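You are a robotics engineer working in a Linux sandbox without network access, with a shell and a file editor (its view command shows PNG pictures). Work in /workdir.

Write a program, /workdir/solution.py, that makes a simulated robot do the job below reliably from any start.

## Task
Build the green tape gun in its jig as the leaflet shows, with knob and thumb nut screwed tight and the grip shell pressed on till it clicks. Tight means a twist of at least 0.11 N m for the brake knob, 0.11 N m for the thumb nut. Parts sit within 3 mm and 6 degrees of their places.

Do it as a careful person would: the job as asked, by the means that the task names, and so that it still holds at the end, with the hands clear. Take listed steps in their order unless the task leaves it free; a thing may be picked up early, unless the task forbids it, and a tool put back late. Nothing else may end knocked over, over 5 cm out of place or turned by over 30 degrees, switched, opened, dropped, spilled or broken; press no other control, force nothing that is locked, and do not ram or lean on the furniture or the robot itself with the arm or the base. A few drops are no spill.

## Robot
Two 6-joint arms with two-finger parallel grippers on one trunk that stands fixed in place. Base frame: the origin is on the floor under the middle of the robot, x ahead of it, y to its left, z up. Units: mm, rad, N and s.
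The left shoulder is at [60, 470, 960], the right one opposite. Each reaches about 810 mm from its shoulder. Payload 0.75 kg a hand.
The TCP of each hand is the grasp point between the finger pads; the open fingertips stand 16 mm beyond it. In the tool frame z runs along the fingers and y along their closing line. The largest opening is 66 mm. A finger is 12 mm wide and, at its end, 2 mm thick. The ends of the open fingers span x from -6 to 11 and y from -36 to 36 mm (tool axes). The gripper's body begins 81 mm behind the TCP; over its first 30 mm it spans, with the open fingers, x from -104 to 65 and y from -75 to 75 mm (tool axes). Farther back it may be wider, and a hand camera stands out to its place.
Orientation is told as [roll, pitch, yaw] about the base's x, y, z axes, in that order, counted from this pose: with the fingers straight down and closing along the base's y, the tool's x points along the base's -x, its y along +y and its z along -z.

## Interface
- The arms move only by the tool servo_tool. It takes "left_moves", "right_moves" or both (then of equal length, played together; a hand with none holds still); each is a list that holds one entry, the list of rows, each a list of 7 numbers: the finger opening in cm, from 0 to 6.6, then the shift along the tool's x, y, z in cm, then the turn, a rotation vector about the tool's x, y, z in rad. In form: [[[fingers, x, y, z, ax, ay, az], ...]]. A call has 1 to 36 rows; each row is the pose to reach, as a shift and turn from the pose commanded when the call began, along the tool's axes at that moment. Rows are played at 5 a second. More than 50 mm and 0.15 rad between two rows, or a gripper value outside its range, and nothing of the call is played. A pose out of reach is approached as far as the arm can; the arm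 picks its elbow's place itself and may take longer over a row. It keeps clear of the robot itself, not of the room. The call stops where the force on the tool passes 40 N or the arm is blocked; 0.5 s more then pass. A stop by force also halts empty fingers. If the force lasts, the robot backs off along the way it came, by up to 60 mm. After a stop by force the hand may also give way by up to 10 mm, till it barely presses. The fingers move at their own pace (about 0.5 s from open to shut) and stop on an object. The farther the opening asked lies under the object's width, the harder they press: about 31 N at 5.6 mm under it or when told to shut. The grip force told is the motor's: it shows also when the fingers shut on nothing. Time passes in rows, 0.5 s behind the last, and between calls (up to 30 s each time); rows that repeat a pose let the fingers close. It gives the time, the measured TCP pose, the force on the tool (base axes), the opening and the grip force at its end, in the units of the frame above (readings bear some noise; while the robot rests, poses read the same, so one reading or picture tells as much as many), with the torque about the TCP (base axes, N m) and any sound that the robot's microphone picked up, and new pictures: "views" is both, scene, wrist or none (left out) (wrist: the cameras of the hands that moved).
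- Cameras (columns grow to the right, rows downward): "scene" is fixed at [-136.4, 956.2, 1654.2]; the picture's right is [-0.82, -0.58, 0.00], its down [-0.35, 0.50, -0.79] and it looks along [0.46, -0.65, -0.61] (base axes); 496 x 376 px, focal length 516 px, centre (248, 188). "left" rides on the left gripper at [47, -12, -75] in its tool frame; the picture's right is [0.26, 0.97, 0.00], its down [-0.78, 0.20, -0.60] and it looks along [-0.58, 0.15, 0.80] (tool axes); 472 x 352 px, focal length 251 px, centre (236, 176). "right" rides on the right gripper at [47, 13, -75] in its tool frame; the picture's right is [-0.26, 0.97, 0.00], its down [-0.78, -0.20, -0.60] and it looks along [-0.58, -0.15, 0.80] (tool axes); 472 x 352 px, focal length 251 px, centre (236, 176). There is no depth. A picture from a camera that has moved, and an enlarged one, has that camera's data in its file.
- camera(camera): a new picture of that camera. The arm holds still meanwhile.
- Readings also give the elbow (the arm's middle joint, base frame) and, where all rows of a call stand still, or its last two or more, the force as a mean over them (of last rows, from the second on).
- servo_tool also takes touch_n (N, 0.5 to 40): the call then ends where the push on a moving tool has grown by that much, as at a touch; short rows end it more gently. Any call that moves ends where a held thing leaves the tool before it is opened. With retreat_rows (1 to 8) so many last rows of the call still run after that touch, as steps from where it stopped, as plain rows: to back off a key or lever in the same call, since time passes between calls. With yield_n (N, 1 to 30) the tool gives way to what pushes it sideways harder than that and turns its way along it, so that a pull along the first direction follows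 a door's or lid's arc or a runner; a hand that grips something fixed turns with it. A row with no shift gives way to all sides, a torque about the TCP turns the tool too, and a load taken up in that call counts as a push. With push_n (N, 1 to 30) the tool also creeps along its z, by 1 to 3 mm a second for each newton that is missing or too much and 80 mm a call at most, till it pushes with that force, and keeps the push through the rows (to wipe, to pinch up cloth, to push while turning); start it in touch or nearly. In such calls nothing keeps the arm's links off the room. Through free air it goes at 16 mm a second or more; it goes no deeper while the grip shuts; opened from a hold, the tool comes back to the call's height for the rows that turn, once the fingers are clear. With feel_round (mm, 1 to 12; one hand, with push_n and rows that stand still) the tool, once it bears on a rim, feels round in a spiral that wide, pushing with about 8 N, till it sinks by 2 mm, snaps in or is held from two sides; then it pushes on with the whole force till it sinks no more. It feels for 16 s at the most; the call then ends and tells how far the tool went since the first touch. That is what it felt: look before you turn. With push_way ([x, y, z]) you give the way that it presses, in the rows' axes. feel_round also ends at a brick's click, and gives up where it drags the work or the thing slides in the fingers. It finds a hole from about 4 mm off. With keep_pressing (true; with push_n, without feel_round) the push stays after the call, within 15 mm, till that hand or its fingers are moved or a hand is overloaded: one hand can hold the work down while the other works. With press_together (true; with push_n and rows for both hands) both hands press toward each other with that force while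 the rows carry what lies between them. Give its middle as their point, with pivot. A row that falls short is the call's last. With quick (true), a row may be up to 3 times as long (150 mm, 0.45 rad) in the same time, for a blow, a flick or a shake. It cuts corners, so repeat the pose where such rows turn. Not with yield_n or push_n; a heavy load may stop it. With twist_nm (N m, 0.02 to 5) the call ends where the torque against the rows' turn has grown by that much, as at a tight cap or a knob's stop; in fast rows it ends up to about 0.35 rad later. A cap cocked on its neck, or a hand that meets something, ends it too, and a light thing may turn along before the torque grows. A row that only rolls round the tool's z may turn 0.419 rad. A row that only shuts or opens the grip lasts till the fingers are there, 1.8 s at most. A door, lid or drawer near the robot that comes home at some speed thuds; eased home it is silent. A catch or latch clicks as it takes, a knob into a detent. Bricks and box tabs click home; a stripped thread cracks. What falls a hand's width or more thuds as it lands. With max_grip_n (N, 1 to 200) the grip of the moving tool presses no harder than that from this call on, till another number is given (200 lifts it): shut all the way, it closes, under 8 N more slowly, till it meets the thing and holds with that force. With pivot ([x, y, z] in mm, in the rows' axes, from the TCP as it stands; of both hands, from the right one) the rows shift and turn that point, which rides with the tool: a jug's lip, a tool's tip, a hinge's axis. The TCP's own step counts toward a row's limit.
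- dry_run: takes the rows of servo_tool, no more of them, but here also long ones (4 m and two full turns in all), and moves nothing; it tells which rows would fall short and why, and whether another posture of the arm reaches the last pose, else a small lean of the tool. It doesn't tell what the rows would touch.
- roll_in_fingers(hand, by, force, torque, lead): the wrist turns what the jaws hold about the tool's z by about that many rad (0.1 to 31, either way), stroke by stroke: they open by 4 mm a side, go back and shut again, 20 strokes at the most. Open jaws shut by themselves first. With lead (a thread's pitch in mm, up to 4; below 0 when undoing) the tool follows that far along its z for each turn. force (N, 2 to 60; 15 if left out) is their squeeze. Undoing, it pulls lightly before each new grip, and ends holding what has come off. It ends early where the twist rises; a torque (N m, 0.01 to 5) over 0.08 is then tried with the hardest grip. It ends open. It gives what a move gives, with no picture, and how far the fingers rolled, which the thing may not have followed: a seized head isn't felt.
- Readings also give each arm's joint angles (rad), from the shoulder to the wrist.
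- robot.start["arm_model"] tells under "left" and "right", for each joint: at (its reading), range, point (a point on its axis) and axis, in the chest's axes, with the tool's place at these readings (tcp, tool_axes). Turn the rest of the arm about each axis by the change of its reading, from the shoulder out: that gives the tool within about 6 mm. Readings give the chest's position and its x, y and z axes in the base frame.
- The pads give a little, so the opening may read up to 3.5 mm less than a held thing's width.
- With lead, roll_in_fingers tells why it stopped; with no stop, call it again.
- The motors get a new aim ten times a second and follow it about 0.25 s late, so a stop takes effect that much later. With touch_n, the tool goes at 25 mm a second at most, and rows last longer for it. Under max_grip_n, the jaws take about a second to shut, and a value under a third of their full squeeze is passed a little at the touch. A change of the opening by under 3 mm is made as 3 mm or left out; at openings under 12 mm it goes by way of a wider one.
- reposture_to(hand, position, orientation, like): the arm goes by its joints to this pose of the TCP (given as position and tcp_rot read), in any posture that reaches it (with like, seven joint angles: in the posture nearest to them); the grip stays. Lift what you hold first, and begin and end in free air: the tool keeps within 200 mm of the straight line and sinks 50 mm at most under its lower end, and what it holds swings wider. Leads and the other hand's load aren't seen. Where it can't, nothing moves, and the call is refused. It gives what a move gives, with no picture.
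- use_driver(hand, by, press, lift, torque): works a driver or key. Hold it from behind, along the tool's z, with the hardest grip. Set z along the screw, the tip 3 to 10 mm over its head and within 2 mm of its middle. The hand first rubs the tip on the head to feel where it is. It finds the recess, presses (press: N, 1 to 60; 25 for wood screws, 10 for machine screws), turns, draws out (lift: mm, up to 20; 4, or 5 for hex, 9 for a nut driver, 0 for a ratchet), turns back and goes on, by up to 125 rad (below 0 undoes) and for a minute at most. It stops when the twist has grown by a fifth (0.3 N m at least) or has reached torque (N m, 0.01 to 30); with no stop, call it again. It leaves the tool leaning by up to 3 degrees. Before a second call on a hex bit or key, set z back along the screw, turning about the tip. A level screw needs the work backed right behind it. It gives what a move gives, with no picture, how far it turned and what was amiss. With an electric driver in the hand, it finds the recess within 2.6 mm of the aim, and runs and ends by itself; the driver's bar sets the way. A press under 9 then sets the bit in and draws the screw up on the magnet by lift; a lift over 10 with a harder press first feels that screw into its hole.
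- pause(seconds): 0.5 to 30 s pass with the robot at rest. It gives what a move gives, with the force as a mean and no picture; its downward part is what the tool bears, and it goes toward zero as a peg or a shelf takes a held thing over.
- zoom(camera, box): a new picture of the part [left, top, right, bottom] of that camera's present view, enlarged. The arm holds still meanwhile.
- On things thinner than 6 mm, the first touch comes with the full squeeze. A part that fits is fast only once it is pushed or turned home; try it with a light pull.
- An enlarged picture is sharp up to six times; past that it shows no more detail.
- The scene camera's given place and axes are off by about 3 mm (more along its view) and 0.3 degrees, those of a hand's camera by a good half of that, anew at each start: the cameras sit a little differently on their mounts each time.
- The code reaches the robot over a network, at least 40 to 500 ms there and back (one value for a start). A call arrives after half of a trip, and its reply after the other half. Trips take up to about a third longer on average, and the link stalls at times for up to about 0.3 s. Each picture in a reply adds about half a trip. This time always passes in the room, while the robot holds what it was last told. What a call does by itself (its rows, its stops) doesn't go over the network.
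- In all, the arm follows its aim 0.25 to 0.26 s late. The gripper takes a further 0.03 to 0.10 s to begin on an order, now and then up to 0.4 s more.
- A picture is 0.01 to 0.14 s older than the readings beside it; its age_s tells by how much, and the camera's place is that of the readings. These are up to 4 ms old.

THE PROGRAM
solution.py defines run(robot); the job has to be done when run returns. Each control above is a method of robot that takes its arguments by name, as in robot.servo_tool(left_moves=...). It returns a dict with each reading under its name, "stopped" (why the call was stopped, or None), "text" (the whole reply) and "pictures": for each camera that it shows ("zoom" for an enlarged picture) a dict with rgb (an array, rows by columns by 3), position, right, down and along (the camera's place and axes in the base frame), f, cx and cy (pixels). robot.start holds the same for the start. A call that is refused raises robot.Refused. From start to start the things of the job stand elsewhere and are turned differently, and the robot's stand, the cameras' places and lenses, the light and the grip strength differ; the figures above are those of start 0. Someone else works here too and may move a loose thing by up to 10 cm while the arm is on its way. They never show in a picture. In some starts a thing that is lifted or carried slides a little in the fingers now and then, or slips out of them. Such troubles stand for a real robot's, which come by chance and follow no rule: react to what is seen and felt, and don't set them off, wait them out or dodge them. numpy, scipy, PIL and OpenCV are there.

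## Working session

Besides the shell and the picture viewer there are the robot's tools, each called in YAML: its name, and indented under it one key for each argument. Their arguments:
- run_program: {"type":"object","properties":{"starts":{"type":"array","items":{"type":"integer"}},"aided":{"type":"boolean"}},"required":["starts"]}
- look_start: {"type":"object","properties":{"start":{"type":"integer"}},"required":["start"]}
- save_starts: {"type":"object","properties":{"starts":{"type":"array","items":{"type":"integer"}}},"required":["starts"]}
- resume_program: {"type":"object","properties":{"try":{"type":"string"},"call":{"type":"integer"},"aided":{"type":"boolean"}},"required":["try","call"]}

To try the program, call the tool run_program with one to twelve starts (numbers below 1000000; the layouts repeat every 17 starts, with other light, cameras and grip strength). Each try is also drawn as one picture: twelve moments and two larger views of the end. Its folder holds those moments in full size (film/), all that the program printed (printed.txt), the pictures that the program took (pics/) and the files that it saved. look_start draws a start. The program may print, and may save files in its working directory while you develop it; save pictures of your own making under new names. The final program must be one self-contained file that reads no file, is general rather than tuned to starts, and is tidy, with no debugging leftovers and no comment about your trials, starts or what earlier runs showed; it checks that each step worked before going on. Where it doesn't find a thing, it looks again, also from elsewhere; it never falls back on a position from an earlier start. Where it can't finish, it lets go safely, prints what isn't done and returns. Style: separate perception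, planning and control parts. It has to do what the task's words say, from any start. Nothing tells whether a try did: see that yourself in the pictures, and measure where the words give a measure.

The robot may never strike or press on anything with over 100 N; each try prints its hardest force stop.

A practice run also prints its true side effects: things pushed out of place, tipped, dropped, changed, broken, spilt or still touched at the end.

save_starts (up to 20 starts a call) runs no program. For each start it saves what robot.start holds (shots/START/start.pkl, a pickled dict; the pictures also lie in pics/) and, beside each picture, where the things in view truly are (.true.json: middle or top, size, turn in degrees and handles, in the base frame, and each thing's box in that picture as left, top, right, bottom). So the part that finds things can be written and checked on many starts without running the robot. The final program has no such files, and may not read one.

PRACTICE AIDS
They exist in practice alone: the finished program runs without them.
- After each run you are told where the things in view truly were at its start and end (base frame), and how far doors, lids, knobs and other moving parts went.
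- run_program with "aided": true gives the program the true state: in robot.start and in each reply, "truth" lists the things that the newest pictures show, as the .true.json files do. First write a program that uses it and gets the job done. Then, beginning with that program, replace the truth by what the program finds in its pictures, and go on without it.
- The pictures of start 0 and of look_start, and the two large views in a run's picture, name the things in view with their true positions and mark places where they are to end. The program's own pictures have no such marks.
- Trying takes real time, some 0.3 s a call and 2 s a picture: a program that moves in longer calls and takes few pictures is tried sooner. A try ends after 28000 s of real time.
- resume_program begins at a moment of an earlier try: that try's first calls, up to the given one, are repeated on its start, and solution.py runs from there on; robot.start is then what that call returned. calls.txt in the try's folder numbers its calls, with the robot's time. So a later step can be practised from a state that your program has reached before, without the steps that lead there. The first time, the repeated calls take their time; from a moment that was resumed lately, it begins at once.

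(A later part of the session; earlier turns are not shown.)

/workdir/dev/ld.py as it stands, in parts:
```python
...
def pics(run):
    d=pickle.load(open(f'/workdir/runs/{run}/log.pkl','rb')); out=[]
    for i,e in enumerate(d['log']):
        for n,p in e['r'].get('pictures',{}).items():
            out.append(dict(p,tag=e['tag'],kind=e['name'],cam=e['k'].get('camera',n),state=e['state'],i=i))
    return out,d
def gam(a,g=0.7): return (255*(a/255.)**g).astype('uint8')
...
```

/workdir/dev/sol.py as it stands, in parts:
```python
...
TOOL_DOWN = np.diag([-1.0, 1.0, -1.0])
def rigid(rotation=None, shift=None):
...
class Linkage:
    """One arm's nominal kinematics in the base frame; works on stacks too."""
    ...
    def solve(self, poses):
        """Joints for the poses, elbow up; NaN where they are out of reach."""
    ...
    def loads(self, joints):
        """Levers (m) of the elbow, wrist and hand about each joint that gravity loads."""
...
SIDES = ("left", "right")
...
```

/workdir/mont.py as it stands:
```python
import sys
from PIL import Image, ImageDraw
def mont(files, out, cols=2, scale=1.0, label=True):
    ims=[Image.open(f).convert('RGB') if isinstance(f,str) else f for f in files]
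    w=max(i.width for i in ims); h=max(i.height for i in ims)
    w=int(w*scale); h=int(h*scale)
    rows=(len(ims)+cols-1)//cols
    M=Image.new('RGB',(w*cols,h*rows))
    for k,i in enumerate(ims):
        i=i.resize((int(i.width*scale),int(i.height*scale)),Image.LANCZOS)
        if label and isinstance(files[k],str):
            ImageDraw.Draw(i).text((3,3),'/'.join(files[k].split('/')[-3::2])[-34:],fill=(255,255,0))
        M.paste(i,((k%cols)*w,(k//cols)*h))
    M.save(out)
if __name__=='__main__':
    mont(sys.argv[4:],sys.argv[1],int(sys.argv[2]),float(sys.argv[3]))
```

run_program:
  starts: [17,18,19]
  aided: true

```text
start 17: the program ran to its end; ended at 68 s after 43 calls; force stops 0; side effects: none; picture: runs/008_start17/film.png
truly, at the start (base frame, mm): felt washer middle [430.0, 275.0, 765.0], turned -90.0 degrees; tape hub middle [415.0, 429.0, 784.0], turned 93.0 degrees; red tape roll middle [557.0, 386.0, 778.0], turned -114.0 degrees; rubber roller middle [445.0, -60.0, 780.0], turned -90.0 degrees; guide roller middle [662.0, -123.0, 747.0], turned -94.0 degrees; tape wiper middle [574.0, -175.0, 762.0], turned -103.0 degrees; cheek plate middle [530.0, -155.0, 765.0], turned -91.0 degrees; brake knob middle [545.0, 266.0, 762.0], turned -7.0 degrees; thumb nut middle [448.0, -240.0, 760.0], turned -6.0 degrees; grip shell middle [603.0, -263.0, 759.0], turned -112.0 degrees; tape gun frame middle [514.0, 89.0, 793.0], turned -90.0 degrees; tape gun board middle [505.0, 100.0, 757.0], turned -90.0 degrees
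truly, at the end (base frame, mm): felt washer middle [430.0, 275.0, 765.0], turned -90.0 degrees; tape hub middle [415.0, 429.0, 784.0], turned 93.0 degrees; red tape roll middle [557.0, 386.0, 778.0], turned -114.0 degrees; rubber roller middle [445.0, -60.0, 780.0], turned -90.0 degrees; tape wiper middle [574.0, -175.0, 762.0], turned -103.0 degrees; cheek plate middle [530.0, -155.0, 765.0], turned -91.0 degrees; brake knob middle [545.0, 266.0, 762.0], turned -7.0 degrees; thumb nut middle [448.0, -240.0, 760.0], turned -6.0 degrees; grip shell middle [603.0, -263.0, 759.0], turned -112.0 degrees
truly, parts that move: first clear tape length turns from 0 (shut) to 140 (open) degrees: -0 at the start, -0 to -0 on the way, -0 at the end; orange gun brake knob turns from 0 (shut) to 180 (open) degrees: 0 at the start, 0 to 0 on the way, 0 at the end; orange gun hub turns from 0 (shut) to 360 (open) degrees: -0 at the start, -0 to -0 on the way, -0 at the end; orange gun tape guide turns from 0 (shut) to 38 (open) degrees: -0.2 at the start, -0.2 to -0.2 on the way, -0.2 at the end; orange gun roller turns from 0 (shut) to 360 (open) degrees: -0 at the start, -0 to -0 on the way, -0 at the end

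start 18: the program ran to its end; ended at 63 s after 43 calls; force stops 0; side effects: none; picture: runs/008_start18/film.png
truly, at the start (base frame, mm): felt washer middle [480.0, 125.0, 765.0], turned -90.0 degrees; tape hub middle [379.0, 100.0, 770.0], turned -76.0 degrees; red tape roll middle [692.0, 273.0, 774.0], turned -171.0 degrees; rubber roller middle [492.0, -235.0, 780.0], turned -96.0 degrees; guide roller middle [557.0, -212.0, 780.0], turned -115.0 degrees; tape wiper middle [528.0, -381.0, 759.0], turned -111.0 degrees; cheek plate middle [580.0, -305.0, 765.0], turned -90.0 degrees; brake knob middle [575.0, 109.0, 762.0], turned -15.0 degrees; thumb nut middle [393.0, -13.0, 746.0], turned -29.0 degrees; grip shell middle [692.0, -360.0, 759.0], turned 102.0 degrees; tape gun board middle [555.0, -50.0, 757.0], turned -90.0 degrees; tape gun frame middle [564.0, -61.0, 793.0], turned -90.0 degrees
truly, at the end (base frame, mm): felt washer middle [480.0, 125.0, 765.0], turned -90.0 degrees; tape hub middle [379.0, 100.0, 770.0], turned -76.0 degrees; red tape roll middle [692.0, 273.0, 774.0], turned -171.0 degrees; rubber roller middle [492.0, -235.0, 780.0], turned -96.0 degrees; guide roller middle [557.0, -212.0, 780.0], turned -115.0 degrees; tape wiper middle [528.0, -381.0, 759.0], turned -111.0 degrees; cheek plate middle [580.0, -305.0, 765.0], turned -90.0 degrees; brake knob middle [575.0, 109.0, 762.0], turned -15.0 degrees; thumb nut middle [393.0, -13.0, 746.0], turned -29.0 degrees; grip shell middle [692.0, -360.0, 759.0], turned 102.0 degrees
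truly, parts that move: orange gun brake knob turns from 0 (shut) to 180 (open) degrees: 0 at the start, 0 to 0 on the way, 0 at the end; orange gun hub turns from 0 (shut) to 360 (open) degrees: -0 at the start, -0 to -0 on the way, -0 at the end

start 19: the program ran to its end; ended at 69 s after 43 calls; force stops 0; side effects: none; picture: runs/008_start19/film.png
truly, at the start (base frame, mm): felt washer middle [430.0, 175.0, 765.0], turned -90.0 degrees; tape hub middle [337.0, 214.0, 778.0], turned 95.0 degrees; red tape roll middle [587.0, 321.0, 778.0], turned 81.0 degrees; rubber roller middle [487.0, -164.0, 780.0], turned -117.0 degrees; guide roller middle [442.0, -192.0, 780.0], turned -17.0 degrees; tape wiper middle [533.0, -386.0, 745.0], turned -5.0 degrees; cheek plate middle [530.0, -255.0, 765.0], turned -90.0 degrees; brake knob middle [590.0, 225.0, 762.0], turned -121.0 degrees; thumb nut middle [399.0, 14.0, 760.0], turned 11.0 degrees; grip shell middle [600.0, -255.0, 761.0], turned -90.0 degrees; tape gun board middle [505.0, 0.0, 757.0], turned -90.0 degrees; tape gun frame middle [514.0, -11.0, 793.0], turned -90.0 degrees
truly, at the end (base frame, mm): red tape roll middle [587.0, 321.0, 778.0], turned 81.0 degrees; guide roller middle [442.0, -192.0, 780.0], turned -17.0 degrees; tape wiper middle [533.0, -386.0, 745.0], turned -5.0 degrees; cheek plate middle [530.0, -255.0, 765.0], turned -90.0 degrees; brake knob middle [590.0, 225.0, 762.0], turned -121.0 degrees; thumb nut middle [399.0, 14.0, 760.0], turned 11.0 degrees; grip shell middle [600.0, -255.0, 761.0], turned -90.0 degrees; orange gun brake knob middle [721.0, -464.0, 823.0], turned to 0.0 degrees (shut 0.0, open 180.0)
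truly, parts that move: orange gun brake knob turns from 0 (shut) to 180 (open) degrees: 0 at the start, 0 to 0 on the way, 0 at the end; first clear tape length turns from 0 (shut) to 140 (open) degrees: -0 at the start, -0 to -0 on the way, -0 at the end; orange gun hub turns from 0 (shut) to 360 (open) degrees: -0 at the start, -0 to -0 on the way, -0 at the end; orange gun tape guide turns from 0 (shut) to 38 (open) degrees: -0.2 at the start, -0.2 to -0.2 on the way, -0.2 at the end; orange gun roller turns from 0 (shut) to 360 (open) degrees: -0 at the start, -0 to -0 on the way, -0 at the end
```

```bash
cd /workdir; python3 - <<'E'
import sys; sys.path.insert(0,'dev')
from ld import *
P,d=pics('008_start18')
mont([Image.fromarray(gam(p['rgb'],.8)) for p in P if p['tag'][0] in 'sp' or p['tag']=='j2'],'tmp/m.png',4,0.8)
E
```

```text
(no output)
```

View /workdir/tmp/m.png

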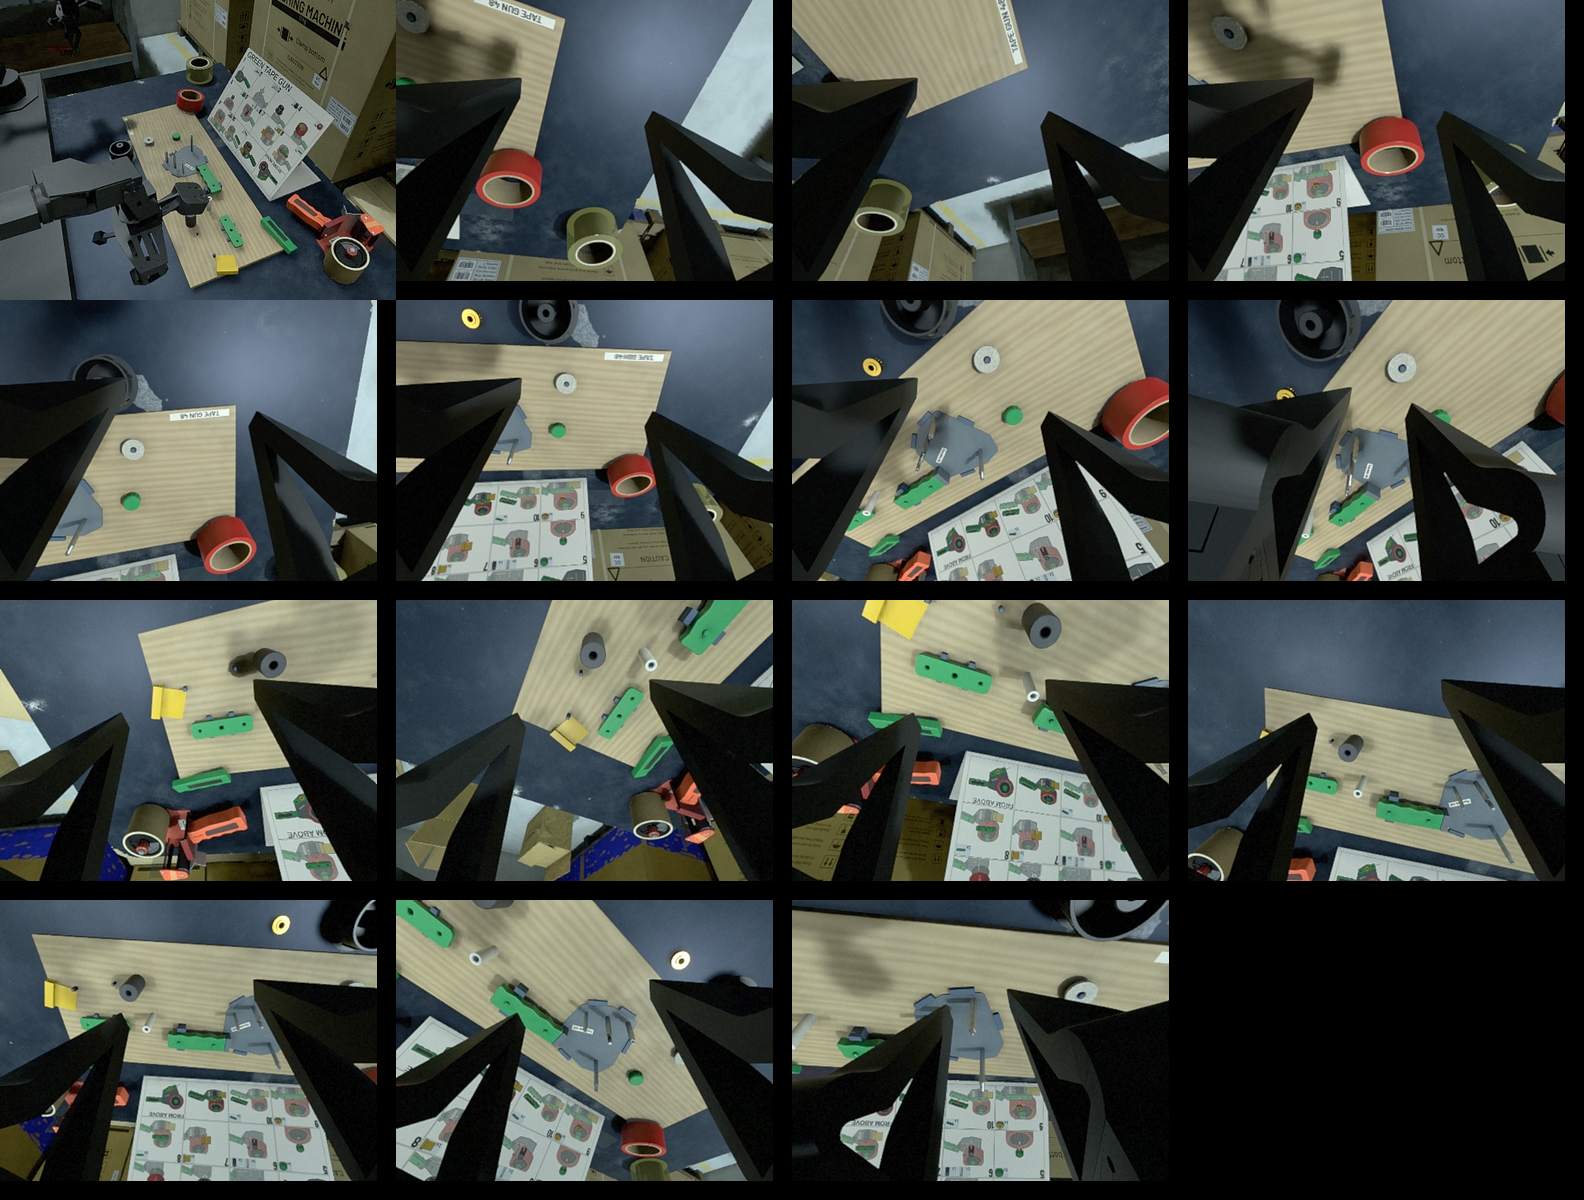

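run_program:
  starts: [20,21,22,23,24,26,27,29,31,32,33]
  aided: true

```text
start 20: the program ran to its end; ended at 90 s after 43 calls; force stops 0; side effects: none; picture: runs/009_start20/film.png
truly, at the start (base frame, mm): felt washer middle [430.0, 175.0, 765.0], turned -90.0 degrees; tape hub middle [413.0, 371.0, 780.0], turned 37.0 degrees; red tape roll middle [582.0, 359.0, 776.0], turned 92.0 degrees; rubber roller middle [547.0, -170.0, 780.0], turned 154.0 degrees; guide roller middle [445.0, -225.0, 780.0], turned -90.0 degrees; tape wiper middle [479.0, -355.0, 757.0], turned -37.0 degrees; cheek plate middle [530.0, -255.0, 765.0], turned -90.0 degrees; brake knob middle [578.0, 163.0, 762.0], turned 23.0 degrees; thumb nut middle [388.0, 37.0, 760.0], turned 159.0 degrees; grip shell middle [614.0, -294.0, 761.0], turned -61.0 degrees; tape gun frame middle [514.0, -11.0, 793.0], turned -90.0 degrees; tape gun board middle [505.0, 0.0, 757.0], turned -90.0 degrees
truly, at the end (base frame, mm): felt washer middle [430.0, 175.0, 765.0], turned -90.0 degrees; tape hub middle [413.0, 371.0, 780.0], turned 37.0 degrees; red tape roll middle [582.0, 359.0, 776.0], turned 92.0 degrees; guide roller middle [445.0, -225.0, 780.0], turned -90.0 degrees; tape wiper middle [479.0, -355.0, 757.0], turned -37.0 degrees; brake knob middle [578.0, 163.0, 762.0], turned 23.0 degrees; thumb nut middle [388.0, 37.0, 760.0], turned 159.0 degrees; grip shell middle [614.0, -294.0, 761.0], turned -61.0 degrees; orange gun brake knob middle [736.0, -448.0, 823.0], turned to 0.0 degrees (shut 0.0, open 180.0)
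truly, parts that move: orange gun brake knob turns from 0 (shut) to 180 (open) degrees: 0 at the start, 0 to 0 on the way, 0 at the end; orange gun hub turns from 0 (shut) to 360 (open) degrees: -0 at the start, -0 to -0 on the way, -0 at the end; orange gun tape guide turns from 0 (shut) to 38 (open) degrees: -0.2 at the start, -0.2 to -0.2 on the way, -0.2 at the end; orange gun roller turns from 0 (shut) to 360 (open) degrees: -0 at the start, -0 to -0 on the way, -0 at the end

start 21: the program ran to its end; ended at 65 s after 43 calls; force stops 0; side effects: none; picture: runs/009_start21/film.png
truly, at the start (base frame, mm): felt washer middle [480.0, 125.0, 765.0], turned -90.0 degrees; tape hub middle [480.0, 227.0, 784.0], turned 44.0 degrees; red tape roll middle [648.0, 323.0, 774.0], turned 70.0 degrees; rubber roller middle [526.0, -216.0, 780.0], turned 28.0 degrees; guide roller middle [495.0, -275.0, 780.0], turned -90.0 degrees; tape wiper middle [581.0, -407.0, 756.0], turned 176.0 degrees; cheek plate middle [580.0, -305.0, 765.0], turned -90.0 degrees; brake knob middle [675.0, -151.0, 762.0], turned -77.0 degrees; thumb nut middle [440.0, -15.0, 760.0], turned 50.0 degrees; grip shell middle [670.0, -336.0, 761.0], turned -34.0 degrees; tape gun board middle [555.0, -50.0, 757.0], turned -90.0 degrees; tape gun frame middle [564.0, -61.0, 793.0], turned -90.0 degrees
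truly, at the end (base frame, mm): felt washer middle [480.0, 125.0, 765.0], turned -90.0 degrees; tape hub middle [480.0, 227.0, 784.0], turned 44.0 degrees; red tape roll middle [648.0, 323.0, 774.0], turned 70.0 degrees; rubber roller middle [526.0, -216.0, 780.0], turned 28.0 degrees; guide roller middle [495.0, -275.0, 780.0], turned -90.0 degrees; tape wiper middle [581.0, -407.0, 756.0], turned 176.0 degrees; cheek plate middle [580.0, -305.0, 765.0], turned -90.0 degrees; brake knob middle [675.0, -151.0, 762.0], turned -77.0 degrees; thumb nut middle [440.0, -15.0, 760.0], turned 50.0 degrees; grip shell middle [670.0, -336.0, 761.0], turned -34.0 degrees
truly, parts that move: orange gun brake knob turns from 0 (shut) to 180 (open) degrees: 0 at the start, 0 to 0 on the way, 0 at the end

start 22: the program ran to its end; ended at 60 s after 43 calls; force stops 0; side effects: none; picture: runs/009_start22/film.png
truly, at the start (base frame, mm): felt washer middle [430.0, 225.0, 765.0], turned -90.0 degrees; tape hub middle [362.0, 389.0, 782.0], turned -152.0 degrees; red tape roll middle [622.0, 387.0, 775.0], turned 175.0 degrees; rubber roller middle [631.0, -113.0, 780.0], turned 163.0 degrees; guide roller middle [519.0, -111.0, 780.0], turned -34.0 degrees; tape wiper middle [563.0, -313.0, 765.0], turned -24.0 degrees; cheek plate middle [530.0, -205.0, 765.0], turned -90.0 degrees; brake knob middle [619.0, 234.0, 762.0], turned 17.0 degrees; thumb nut middle [340.0, 189.0, 746.0], turned -112.0 degrees; grip shell middle [646.0, -242.0, 757.0], turned -84.0 degrees; tape gun frame middle [514.0, 39.0, 793.0], turned -90.0 degrees; tape gun board middle [505.0, 50.0, 757.0], turned -90.0 degrees
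truly, at the end (base frame, mm): felt washer middle [430.0, 225.0, 765.0], turned -90.0 degrees; tape hub middle [362.0, 389.0, 782.0], turned -152.0 degrees; red tape roll middle [622.0, 387.0, 775.0], turned 175.0 degrees; rubber roller middle [631.0, -113.0, 780.0], turned 163.0 degrees; guide roller middle [519.0, -111.0, 780.0], turned -34.0 degrees; tape wiper middle [563.0, -313.0, 765.0], turned -24.0 degrees; cheek plate middle [530.0, -205.0, 765.0], turned -90.0 degrees; brake knob middle [619.0, 234.0, 762.0], turned 17.0 degrees; thumb nut middle [340.0, 189.0, 746.0], turned -112.0 degrees; grip shell middle [646.0, -242.0, 757.0], turned -84.0 degrees
truly, parts that move: first clear tape length turns from 0 (shut) to 140 (open) degrees: 0 at the start, 0 to 0 on the way, 0 at the end; orange gun brake knob turns from 0 (shut) to 180 (open) degrees: 0 at the start, 0 to 0 on the way, 0 at the end; orange gun hub turns from 0 (shut) to 360 (open) degrees: -0 at the start, -0 to -0 on the way, -0 at the end; orange gun tape guide turns from 0 (shut) to 38 (open) degrees: -0.2 at the start, -0.2 to -0.2 on the way, -0.2 at the end

start 23: the program ran to its end; ended at 75 s after 43 calls; force stops 0; side effects: none; picture: runs/009_start23/film.png
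truly, at the start (base frame, mm): felt washer middle [480.0, 125.0, 765.0], turned -90.0 degrees; tape hub middle [426.0, -38.0, 784.0], turned -90.0 degrees; red tape roll middle [602.0, 311.0, 776.0], turned -77.0 degrees; rubber roller middle [600.0, -213.0, 780.0], turned 35.0 degrees; guide roller middle [516.0, -240.0, 780.0], turned 79.0 degrees; tape wiper middle [547.0, -387.0, 759.0], turned 180.0 degrees; cheek plate middle [580.0, -305.0, 765.0], turned -90.0 degrees; brake knob middle [638.0, 133.0, 762.0], turned 88.0 degrees; thumb nut middle [460.0, -336.0, 760.0], turned 136.0 degrees; grip shell middle [650.0, -305.0, 761.0], turned -90.0 degrees; tape gun frame middle [564.0, -61.0, 793.0], turned -90.0 degrees
truly, at the end (base frame, mm): felt washer middle [480.0, 125.0, 765.0], turned -90.0 degrees; tape hub middle [426.0, -38.0, 784.0], turned -90.0 degrees; red tape roll middle [602.0, 311.0, 776.0], turned -77.0 degrees; rubber roller middle [600.0, -213.0, 780.0], turned 35.0 degrees; guide roller middle [516.0, -240.0, 780.0], turned 79.0 degrees; tape wiper middle [547.0, -387.0, 759.0], turned 180.0 degrees; cheek plate middle [580.0, -305.0, 765.0], turned -90.0 degrees; brake knob middle [638.0, 133.0, 762.0], turned 88.0 degrees; thumb nut middle [460.0, -336.0, 760.0], turned 136.0 degrees; grip shell middle [650.0, -305.0, 761.0], turned -90.0 degrees
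truly, parts that move: first clear tape length turns from 0 (shut) to 140 (open) degrees: -0 at the start, -0 to -0 on the way, -0 at the end; orange gun brake knob turns from 0 (shut) to 180 (open) degrees: 0 at the start, 0 to 0 on the way, 0 at the end; orange gun hub turns from 0 (shut) to 360 (open) degrees: -0 at the start, -0 to -0 on the way, -0 at the end; orange gun tape guide turns from 0 (shut) to 38 (open) degrees: -0.2 at the start, -0.2 to -0.2 on the way, -0.2 at the end

start 24: the program ran to its end; ended at 78 s after 43 calls; force stops 0; side effects: none; picture: runs/009_start24/film.png
truly, at the start (base frame, mm): felt washer middle [480.0, 125.0, 765.0], turned -90.0 degrees; tape hub middle [377.0, 90.0, 777.0], turned 84.0 degrees; red tape roll middle [608.0, 283.0, 778.0], turned -109.0 degrees; rubber roller middle [495.0, -210.0, 780.0], turned -90.0 degrees; guide roller middle [501.0, -260.0, 780.0], turned 93.0 degrees; tape wiper middle [533.0, -401.0, 757.0], turned 77.0 degrees; cheek plate middle [580.0, -305.0, 765.0], turned -90.0 degrees; brake knob middle [662.0, 102.0, 762.0], turned 157.0 degrees; thumb nut middle [380.0, -163.0, 746.0], turned -114.0 degrees; grip shell middle [635.0, -419.0, 757.0], turned -1.0 degrees; tape gun board middle [555.0, -50.0, 757.0], turned -90.0 degrees; tape gun frame middle [564.0, -61.0, 793.0], turned -90.0 degrees
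truly, at the end (base frame, mm): felt washer middle [480.0, 125.0, 765.0], turned -90.0 degrees; tape hub middle [377.0, 90.0, 777.0], turned 84.0 degrees; red tape roll middle [608.0, 283.0, 778.0], turned -109.0 degrees; guide roller middle [501.0, -260.0, 780.0], turned 93.0 degrees; tape wiper middle [533.0, -401.0, 757.0], turned 77.0 degrees; cheek plate middle [580.0, -305.0, 765.0], turned -90.0 degrees; brake knob middle [662.0, 102.0, 762.0], turned 157.0 degrees; thumb nut middle [380.0, -163.0, 746.0], turned -114.0 degrees; grip shell middle [635.0, -419.0, 757.0], turned -1.0 degrees
truly, parts that move: orange gun brake knob turns from 0 (shut) to 180 (open) degrees: 0 at the start, 0 to 0 on the way, 0 at the end; orange gun hub turns from 0 (shut) to 360 (open) degrees: -0 at the start, -0 to -0 on the way, -0 at the end; orange gun tape guide turns from 0 (shut) to 38 (open) degrees: -0.2 at the start, -0.2 to -0.2 on the way, -0.2 at the end

start 26: the program ran to its end; ended at 68 s after 43 calls; force stops 0; side effects: none; picture: runs/009_start26/film.png
truly, at the start (base frame, mm): felt washer middle [480.0, 125.0, 765.0], turned -90.0 degrees; tape hub middle [447.0, 217.0, 784.0], turned 151.0 degrees; red tape roll middle [624.0, 182.0, 778.0], turned 105.0 degrees; rubber roller middle [495.0, -210.0, 780.0], turned -90.0 degrees; guide roller middle [625.0, -232.0, 780.0], turned 52.0 degrees; tape wiper middle [571.0, -414.0, 753.0], turned -102.0 degrees; cheek plate middle [580.0, -305.0, 765.0], turned -90.0 degrees; brake knob middle [527.0, 113.0, 762.0], turned -90.0 degrees; thumb nut middle [440.0, 58.0, 760.0], turned 155.0 degrees; grip shell middle [654.0, -398.0, 761.0], turned 107.0 degrees; tape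 gun board middle [555.0, -50.0, 757.0], turned -90.0 degrees; tape gun frame middle [564.0, -61.0, 793.0], turned -90.0 degrees
truly, at the end (base frame, mm): felt washer middle [480.0, 125.0, 765.0], turned -90.0 degrees; tape hub middle [447.0, 217.0, 784.0], turned 151.0 degrees; red tape roll middle [624.0, 182.0, 778.0], turned 105.0 degrees; rubber roller middle [495.0, -210.0, 780.0], turned -90.0 degrees; guide roller middle [625.0, -232.0, 780.0], turned 52.0 degrees; tape wiper middle [571.0, -414.0, 753.0], turned -102.0 degrees; cheek plate middle [580.0, -305.0, 765.0], turned -90.0 degrees; brake knob middle [527.0, 113.0, 762.0], turned -90.0 degrees; thumb nut middle [440.0, 58.0, 760.0], turned 155.0 degrees; grip shell middle [654.0, -398.0, 761.0], turned 107.0 degrees
truly, parts that move: orange gun brake knob turns from 0 (shut) to 180 (open) degrees: 0 at the start, 0 to 0 on the way, 0 at the end; orange gun tape guide turns from 0 (shut) to 38 (open) degrees: -0.2 at the start, -0.2 to -0.2 on the way, -0.2 at the end

start 27: the program ran to its end; ended at 70 s after 43 calls; force stops 0; side effects: none; picture: runs/009_start27/film.png
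truly, at the start (base frame, mm): felt washer middle [480.0, 225.0, 765.0], turned -90.0 degrees; tape hub middle [495.0, 325.0, 784.0], turned -90.0 degrees; red tape roll middle [633.0, 357.0, 778.0], turned 143.0 degrees; rubber roller middle [551.0, -113.0, 780.0], turned -137.0 degrees; guide roller middle [659.0, -129.0, 780.0], turned -20.0 degrees; tape wiper middle [681.0, -251.0, 759.0], turned 87.0 degrees; cheek plate middle [580.0, -205.0, 765.0], turned -90.0 degrees; brake knob middle [607.0, 225.0, 762.0], turned -172.0 degrees; thumb nut middle [459.0, -234.0, 760.0], turned -3.0 degrees; grip shell middle [502.0, -313.0, 755.0], turned -1.0 degrees; tape gun frame middle [564.0, 39.0, 793.0], turned -90.0 degrees; tape gun board middle [555.0, 50.0, 757.0], turned -90.0 degrees
truly, at the end (base frame, mm): felt washer middle [480.0, 225.0, 765.0], turned -90.0 degrees; tape hub middle [495.0, 325.0, 784.0], turned -90.0 degrees; red tape roll middle [633.0, 357.0, 778.0], turned 143.0 degrees; rubber roller middle [551.0, -113.0, 780.0], turned -137.0 degrees; guide roller middle [659.0, -129.0, 780.0], turned -20.0 degrees; tape wiper middle [681.0, -251.0, 759.0], turned 87.0 degrees; cheek plate middle [580.0, -205.0, 765.0], turned -90.0 degrees; brake knob middle [607.0, 225.0, 762.0], turned -172.0 degrees; thumb nut middle [459.0, -234.0, 760.0], turned -3.0 degrees; grip shell middle [502.0, -313.0, 755.0], turned -1.0 degrees
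truly, parts that move: orange gun brake knob turns from 0 (shut) to 180 (open) degrees: 0 at the start, 0 to 0 on the way, 0 at the end; orange gun hub turns from 0 (shut) to 360 (open) degrees: -0 at the start, -0 to -0 on the way, -0 at the end; orange gun tape guide turns from 0 (shut) to 38 (open) degrees: -0.2 at the start, -0.2 to -0.2 on the way, -0.2 at the end

start 29: the program ran to its end; ended at 76 s after 43 calls; force stops 0; side effects: none; picture: runs/009_start29/film.png
truly, at the start (base frame, mm): felt washer middle [480.0, 125.0, 765.0], turned -90.0 degrees; tape hub middle [453.0, 269.0, 784.0], turned 127.0 degrees; red tape roll middle [603.0, 311.0, 776.0], turned 96.0 degrees; rubber roller middle [653.0, -273.0, 780.0], turned -28.0 degrees; guide roller middle [540.0, -273.0, 780.0], turned -180.0 degrees; tape wiper middle [505.0, -384.0, 759.0], turned -164.0 degrees; cheek plate middle [580.0, -305.0, 765.0], turned -90.0 degrees; brake knob middle [631.0, 139.0, 762.0], turned 10.0 degrees; thumb nut middle [410.0, 154.0, 752.0], turned -91.0 degrees; grip shell middle [664.0, -384.0, 761.0], turned -177.0 degrees; tape gun frame middle [564.0, -61.0, 793.0], turned -90.0 degrees; tape gun board middle [555.0, -50.0, 757.0], turned -90.0 degrees
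truly, at the end (base frame, mm): felt washer middle [480.0, 125.0, 765.0], turned -90.0 degrees; tape hub middle [453.0, 269.0, 784.0], turned 127.0 degrees; red tape roll middle [603.0, 311.0, 776.0], turned 96.0 degrees; rubber roller middle [653.0, -273.0, 780.0], turned -28.0 degrees; guide roller middle [540.0, -273.0, 780.0], turned -180.0 degrees; tape wiper middle [505.0, -384.0, 759.0], turned -164.0 degrees; cheek plate middle [580.0, -305.0, 765.0], turned -90.0 degrees; brake knob middle [631.0, 139.0, 762.0], turned 10.0 degrees; thumb nut middle [410.0, 154.0, 752.0], turned -91.0 degrees; grip shell middle [664.0, -384.0, 761.0], turned -177.0 degrees
truly, parts that move: orange gun brake knob turns from 0 (shut) to 180 (open) degrees: 0 at the start, 0 to 0 on the way, 0 at the end; orange gun hub turns from 0 (shut) to 360 (open) degrees: -0 at the start, -0 to -0 on the way, -0 at the end

start 31: the program ran to its end; ended at 59 s after 43 calls; force stops 0; side effects: none; picture: runs/009_start31/film.png
truly, at the start (base frame, mm): felt washer middle [480.0, 225.0, 765.0], turned -90.0 degrees; tape hub middle [408.0, 96.0, 781.0], turned -155.0 degrees; red tape roll middle [526.0, 396.0, 778.0], turned -57.0 degrees; rubber roller middle [495.0, -110.0, 780.0], turned -90.0 degrees; guide roller middle [535.0, -166.0, 780.0], turned 20.0 degrees; tape wiper middle [577.0, -321.0, 765.0], turned 11.0 degrees; cheek plate middle [580.0, -205.0, 765.0], turned -90.0 degrees; brake knob middle [661.0, 213.0, 762.0], turned -138.0 degrees; thumb nut middle [465.0, -297.0, 760.0], turned 81.0 degrees; grip shell middle [700.0, -288.0, 755.0], turned -102.0 degrees; tape gun frame middle [564.0, 39.0, 793.0], turned -90.0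 degrees; tape gun board middle [555.0, 50.0, 757.0], turned -90.0 degrees
truly, at the end (base frame, mm): felt washer middle [480.0, 225.0, 765.0], turned -90.0 degrees; tape hub middle [408.0, 96.0, 781.0], turned -155.0 degrees; red tape roll middle [526.0, 396.0, 778.0], turned -57.0 degrees; rubber roller middle [495.0, -110.0, 780.0], turned -90.0 degrees; guide roller middle [535.0, -166.0, 780.0], turned 20.0 degrees; tape wiper middle [577.0, -321.0, 765.0], turned 11.0 degrees; cheek plate middle [580.0, -205.0, 765.0], turned -90.0 degrees; brake knob middle [661.0, 213.0, 762.0], turned -138.0 degrees; thumb nut middle [465.0, -297.0, 760.0], turned 81.0 degrees; grip shell middle [700.0, -288.0, 755.0], turned -102.0 degrees
truly, parts that move: first clear tape length turns from 0 (shut) to 140 (open) degrees: -0 at the start, -0 to -0 on the way, -0 at the end; orange gun brake knob turns from 0 (shut) to 180 (open) degrees: 0 at the start, 0 to 0 on the way, 0 at the end; orange gun hub turns from 0 (shut) to 360 (open) degrees: -0 at the start, -0 to -0 on the way, -0 at the end

start 32: the program ran to its end; ended at 65 s after 43 calls; force stops 0; side effects: none; picture: runs/009_start32/film.png
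truly, at the start (base frame, mm): felt washer middle [480.0, 125.0, 765.0], turned -90.0 degrees; tape hub middle [457.0, 223.0, 784.0], turned 73.0 degrees; red tape roll middle [624.0, 318.0, 775.0], turned -28.0 degrees; rubber roller middle [508.0, -225.0, 780.0], turned -107.0 degrees; guide roller middle [710.0, -186.0, 761.0], turned 36.0 degrees; tape wiper middle [490.0, -350.0, 779.0], turned 0.0 degrees; cheek plate middle [580.0, -305.0, 765.0], turned -90.0 degrees; brake knob middle [610.0, 128.0, 762.0], turned -14.0 degrees; thumb nut middle [387.0, -30.0, 746.0], turned -1.0 degrees; grip shell middle [667.0, -283.0, 761.0], turned -109.0 degrees; tape gun board middle [555.0, -50.0, 757.0], turned -90.0 degrees; tape gun frame middle [564.0, -61.0, 793.0], turned -90.0 degrees
truly, at the end (base frame, mm): felt washer middle [480.0, 125.0, 765.0], turned -90.0 degrees; tape hub middle [457.0, 223.0, 784.0], turned 73.0 degrees; red tape roll middle [624.0, 318.0, 775.0], turned -28.0 degrees; guide roller middle [710.0, -186.0, 761.0], turned 36.0 degrees; tape wiper middle [490.0, -350.0, 779.0], turned 0.0 degrees; cheek plate middle [580.0, -305.0, 765.0], turned -90.0 degrees; brake knob middle [610.0, 128.0, 762.0], turned -14.0 degrees; thumb nut middle [387.0, -30.0, 746.0], turned -1.0 degrees; grip shell middle [667.0, -283.0, 761.0], turned -109.0 degrees
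truly, parts that move: orange gun brake knob turns from 0 (shut) to 180 (open) degrees: 0 at the start, 0 to 0 on the way, 0 at the end; orange gun hub turns from 0 (shut) to 360 (open) degrees: -0 at the start, -0 to -0 on the way, -0 at the end; orange gun tape guide turns from 0 (shut) to 38 (open) degrees: -0.2 at the start, -0.2 to -0.2 on the way, -0.2 at the end

start 33: the program ran to its end; ended at 61 s after 43 calls; force stops 0; side effects: none; picture: runs/009_start33/film.png
truly, at the start (base frame, mm): felt washer middle [480.0, 125.0, 765.0], turned -90.0 degrees; tape hub middle [381.0, 138.0, 770.0], turned 125.0 degrees; red tape roll middle [705.0, 262.0, 774.0], turned 41.0 degrees; rubber roller middle [678.0, -136.0, 780.0], turned 99.0 degrees; guide roller middle [539.0, -202.0, 780.0], turned 103.0 degrees; tape wiper middle [602.0, -400.0, 759.0], turned 32.0 degrees; cheek plate middle [580.0, -305.0, 765.0], turned -90.0 degrees; brake knob middle [676.0, 101.0, 762.0], turned 63.0 degrees; thumb nut middle [380.0, -116.0, 746.0], turned -171.0 degrees; grip shell middle [503.0, -408.0, 760.0], turned -127.0 degrees; tape gun frame middle [564.0, -61.0, 793.0], turned -90.0 degrees; tape gun board middle [555.0, -50.0, 757.0], turned -90.0 degrees
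truly, at the end (base frame, mm): felt washer middle [480.0, 125.0, 765.0], turned -90.0 degrees; tape hub middle [381.0, 138.0, 770.0], turned 125.0 degrees; red tape roll middle [705.0, 262.0, 774.0], turned 41.0 degrees; rubber roller middle [678.0, -136.0, 780.0], turned 99.0 degrees; guide roller middle [539.0, -202.0, 780.0], turned 103.0 degrees; tape wiper middle [602.0, -400.0, 759.0], turned 32.0 degrees; cheek plate middle [580.0, -305.0, 765.0], turned -90.0 degrees; grip shell middle [503.0, -408.0, 760.0], turned -127.0 degrees
truly, parts that move: first clear tape length turns from 0 (shut) to 140 (open) degrees: -0 at the start, -0 to -0 on the way, -0 at the end; orange gun tape guide turns from 0 (shut) to 38 (open) degrees: -0.2 at the start, -0.2 to -0.2 on the way, -0.2 at the end; orange gun brake knob turns from 0 (shut) to 180 (open) degrees: 0 at the start, 0 to 0 on the way, 0 at the end
```

```bash
cd /workdir; ls runs; cd dev; cat > sag.py <<'E'
from sol import *
import pickle,glob
np.set_printoptions(precision=1,suppress=True,linewidth=200)
for f in sorted(glob.glob('../runs/00[89]*/log.pkl')):
    d=pickle.load(open(f,'rb')); out=f[8:19]
    for h in SIDES:
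        L=Linkage(h,d['start']); E=[e for e in d['log'] if e.get('h')==h]
        q1=np.array([e['q1'] for e in E]); dq=q1-np.array([e['q0'] for e in E]); r=np.array([L.solve(rigid(Rotation.from_euler('xyz',e['r'][h+'_tcp_rot']).as_matrix()@TOOL_DOWN,e['r'][h+'_position'])) for e in E])-q1
        ld=L.loads(q1); o=[]
        for j in range(6):
            k=np.abs(dq[:,j])>.03; A=np.c_[ld[k,j],-np.sign(dq[k,j])]; x=np.linalg.lstsq(A,r[k,j],rcond=None)[0]*1e3
            o.append((*x,np.sqrt(np.mean((A@x-r[k,j]*1e3)**2)) if k.sum() else 0))
        o=np.array(o); print(out,h[0],'sag',o[1:5,0],'fr',o[:,1],'rms',o[:,2])
E
python3 sag.py
```

```text
002_start0
003_start0
004_start1
004_start8
005_start1
006_start9
007_start9
008_start17
008_start18
008_start19
009_start20
009_start21
009_start22
009_start23
009_start24
009_start26
009_start27
009_start29
009_start31
009_start32
009_start33
008_start17 l sag [ 30.2  36.1  85.4 167.4] fr [ 3.3 15.7 11.1  3.5  2.5  5.2] rms [2.1 2.8 5.  2.5 4.7 2.3]
008_start17 r sag [  32.2   23.1 -144.8  -77.1] fr [ 1.9 14.2  9.6  1.7  7.6  2.5] rms [1.8 5.1 9.3 0.9 6.3 1.9]
008_start18 l sag [ 32.2  31.3  43.3 -10.7] fr [ 1.3 15.1  9.   2.6  3.3  3.9] rms [2.  3.5 5.  1.1 3.6 3.5]
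008_start18 r sag [  35.    26.8   36.1 -103.8] fr [ 1.6 14.8  6.4  5.6  5.2  3.8] rms [2.1 3.5 3.8 2.3 1.9 2.6]
008_start19 l sag [ 36.1  20.2 247.8 187.2] fr [ 1.6 13.8  7.9  1.6  3.   3.9] rms [1.6 2.4 2.8 1.6 2.8 1.9]
008_start19 r sag [ 34.7  23.5  10.4 133.6] fr [ 2.1 14.   7.8  3.7  4.5  3.8] rms [2.4 3.6 3.1 1.2 1.5 2.3]
009_start20 l sag [ 33.9  26.1 205.3 204.6] fr [ 2.5 14.7  7.9  4.   1.3  5.6] rms [1.9 4.2 6.5 2.  3.7 3.2]
009_start20 r sag [  28.9   34.7  269.2 -104.2] fr [ 1.3 14.1  9.3  2.   6.3  3.4] rms [1.5 4.6 8.5 2.5 5.8 4.2]
009_start21 l sag [ 32.   30.9  57.2 220.9] fr [ 1.9 15.2  8.9  2.6  2.7  4.9] rms [1.9 2.6 3.8 0.9 3.7 2.4]
009_start21 r sag [  29.8   38.3 -330.9    0.7] fr [ 2.4 16.2 11.   4.5  4.6  3. ] rms [2.4 3.9 6.8 1.1 4.9 3. ]
009_start22 l sag [ 37.1  20.9 -56.9 283.5] fr [ 1.4 14.6  6.8  2.9  4.3  4.5] rms [2.4 5.6 9.2 2.4 5.8 3. ]
009_start22 r sag [  30.1   39.3 -263.3  -59.3] fr [ 1.3 14.1  8.8  4.3  2.3  4.5] rms [1.9 4.  6.4 2.1 5.3 2.9]
009_start23 l sag [ 30.8  39.7 254.7 180.3] fr [-0.4 16.2  8.4  2.8  2.8  2.4] rms [2.5 4.8 8.5 2.7 6.5 3. ]
009_start23 r sag [ 29.5  40.  226.1 391.9] fr [-0.2 15.9  9.7  1.  -0.1  2.9] rms [2.2 3.5 7.3 0.8 5.3 3.2]
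009_start24 l sag [ 32.5  24.6   7.  261.6] fr [ 2.2 15.3  9.8  5.5  2.   5.6] rms [1.6 2.4 3.5 1.8 3.6 2.9]
009_start24 r sag [ 29.9  36.3 -94.1 205.4] fr [ 1.5 14.5 11.7  2.2  3.   4. ] rms [1.5 4.9 5.8 1.8 5.4 2.5]
009_start26 l sag [ 28.8  36.4 345.3 -46.2] fr [ 1.8 14.1  9.   1.3  5.3  2.8] rms [2.  2.9 5.7 1.8 5.9 2.8]
009_start26 r sag [ 29.7  37.1 260.4 218.4] fr [ 1.4 14.5  9.7  1.5  1.1  2.8] rms [1.3 2.9 4.  1.  3.6 3.4]
009_start27 l sag [ 31.5  33.2 -95.9 107.2] fr [ 1.4 15.9 11.   3.9  4.7  6.2] rms [3.6 3.1 4.5 2.4 2.9 3.4]
009_start27 r sag [31.7 35.  84.2 -2.4] fr [ 1.5 14.9  4.5  4.7  4.6  3.3] rms [3.  4.8 8.6 2.8 5.6 3.8]
009_start29 l sag [ 33.6  27.6  11.7 404.6] fr [ 1.7 15.7 11.3  3.9  2.2  4.4] rms [1.5 3.5 6.5 2.1 3.6 2.8]
009_start29 r sag [ 33.2  27.2 142.9 -67.7] fr [ 1.7 15.   7.9  3.1  5.8  3.9] rms [2.  3.5 5.8 2.2 5.3 2.8]
009_start31 l sag [  30.6   32.5 -472.3   31.2] fr [ 2.6 13.   9.1  5.7  7.8  6. ] rms [2.5 3.9 6.2 0.9 4.  2.7]
009_start31 r sag [  32.    30.3 -148.4  216.9] fr [ 0.3 12.2  4.4  3.4  1.8  3.8] rms [1.4 6.  7.1 2.7 4.6 2.4]
009_start32 l sag [ 34.   26.4 196.3  60.7] fr [ 2.4 13.3  5.1  2.4  2.8  4.2] rms [1.5 2.3 3.7 1.4 3.5 2.9]
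009_start32 r sag [ 34.7  25.7  17.3 132.5] fr [ 1.3 15.3  7.7  5.1  4.6  4.4] rms [2.  5.6 5.8 1.7 4.2 2.8]
009_start33 l sag [  31.    31.9 -189.2  201.3] fr [ 1.  14.8  8.7  4.2  3.6  2. ] rms [2.1 3.2 5.1 2.2 4.9 2.5]
009_start33 r sag [ 33.3  23.6 209.6 397.7] fr [ 2.6 14.8  9.2  2.6  3.3  3.7] rms [5.5 4.4 6.5 1.7 3.7 3.5]
```

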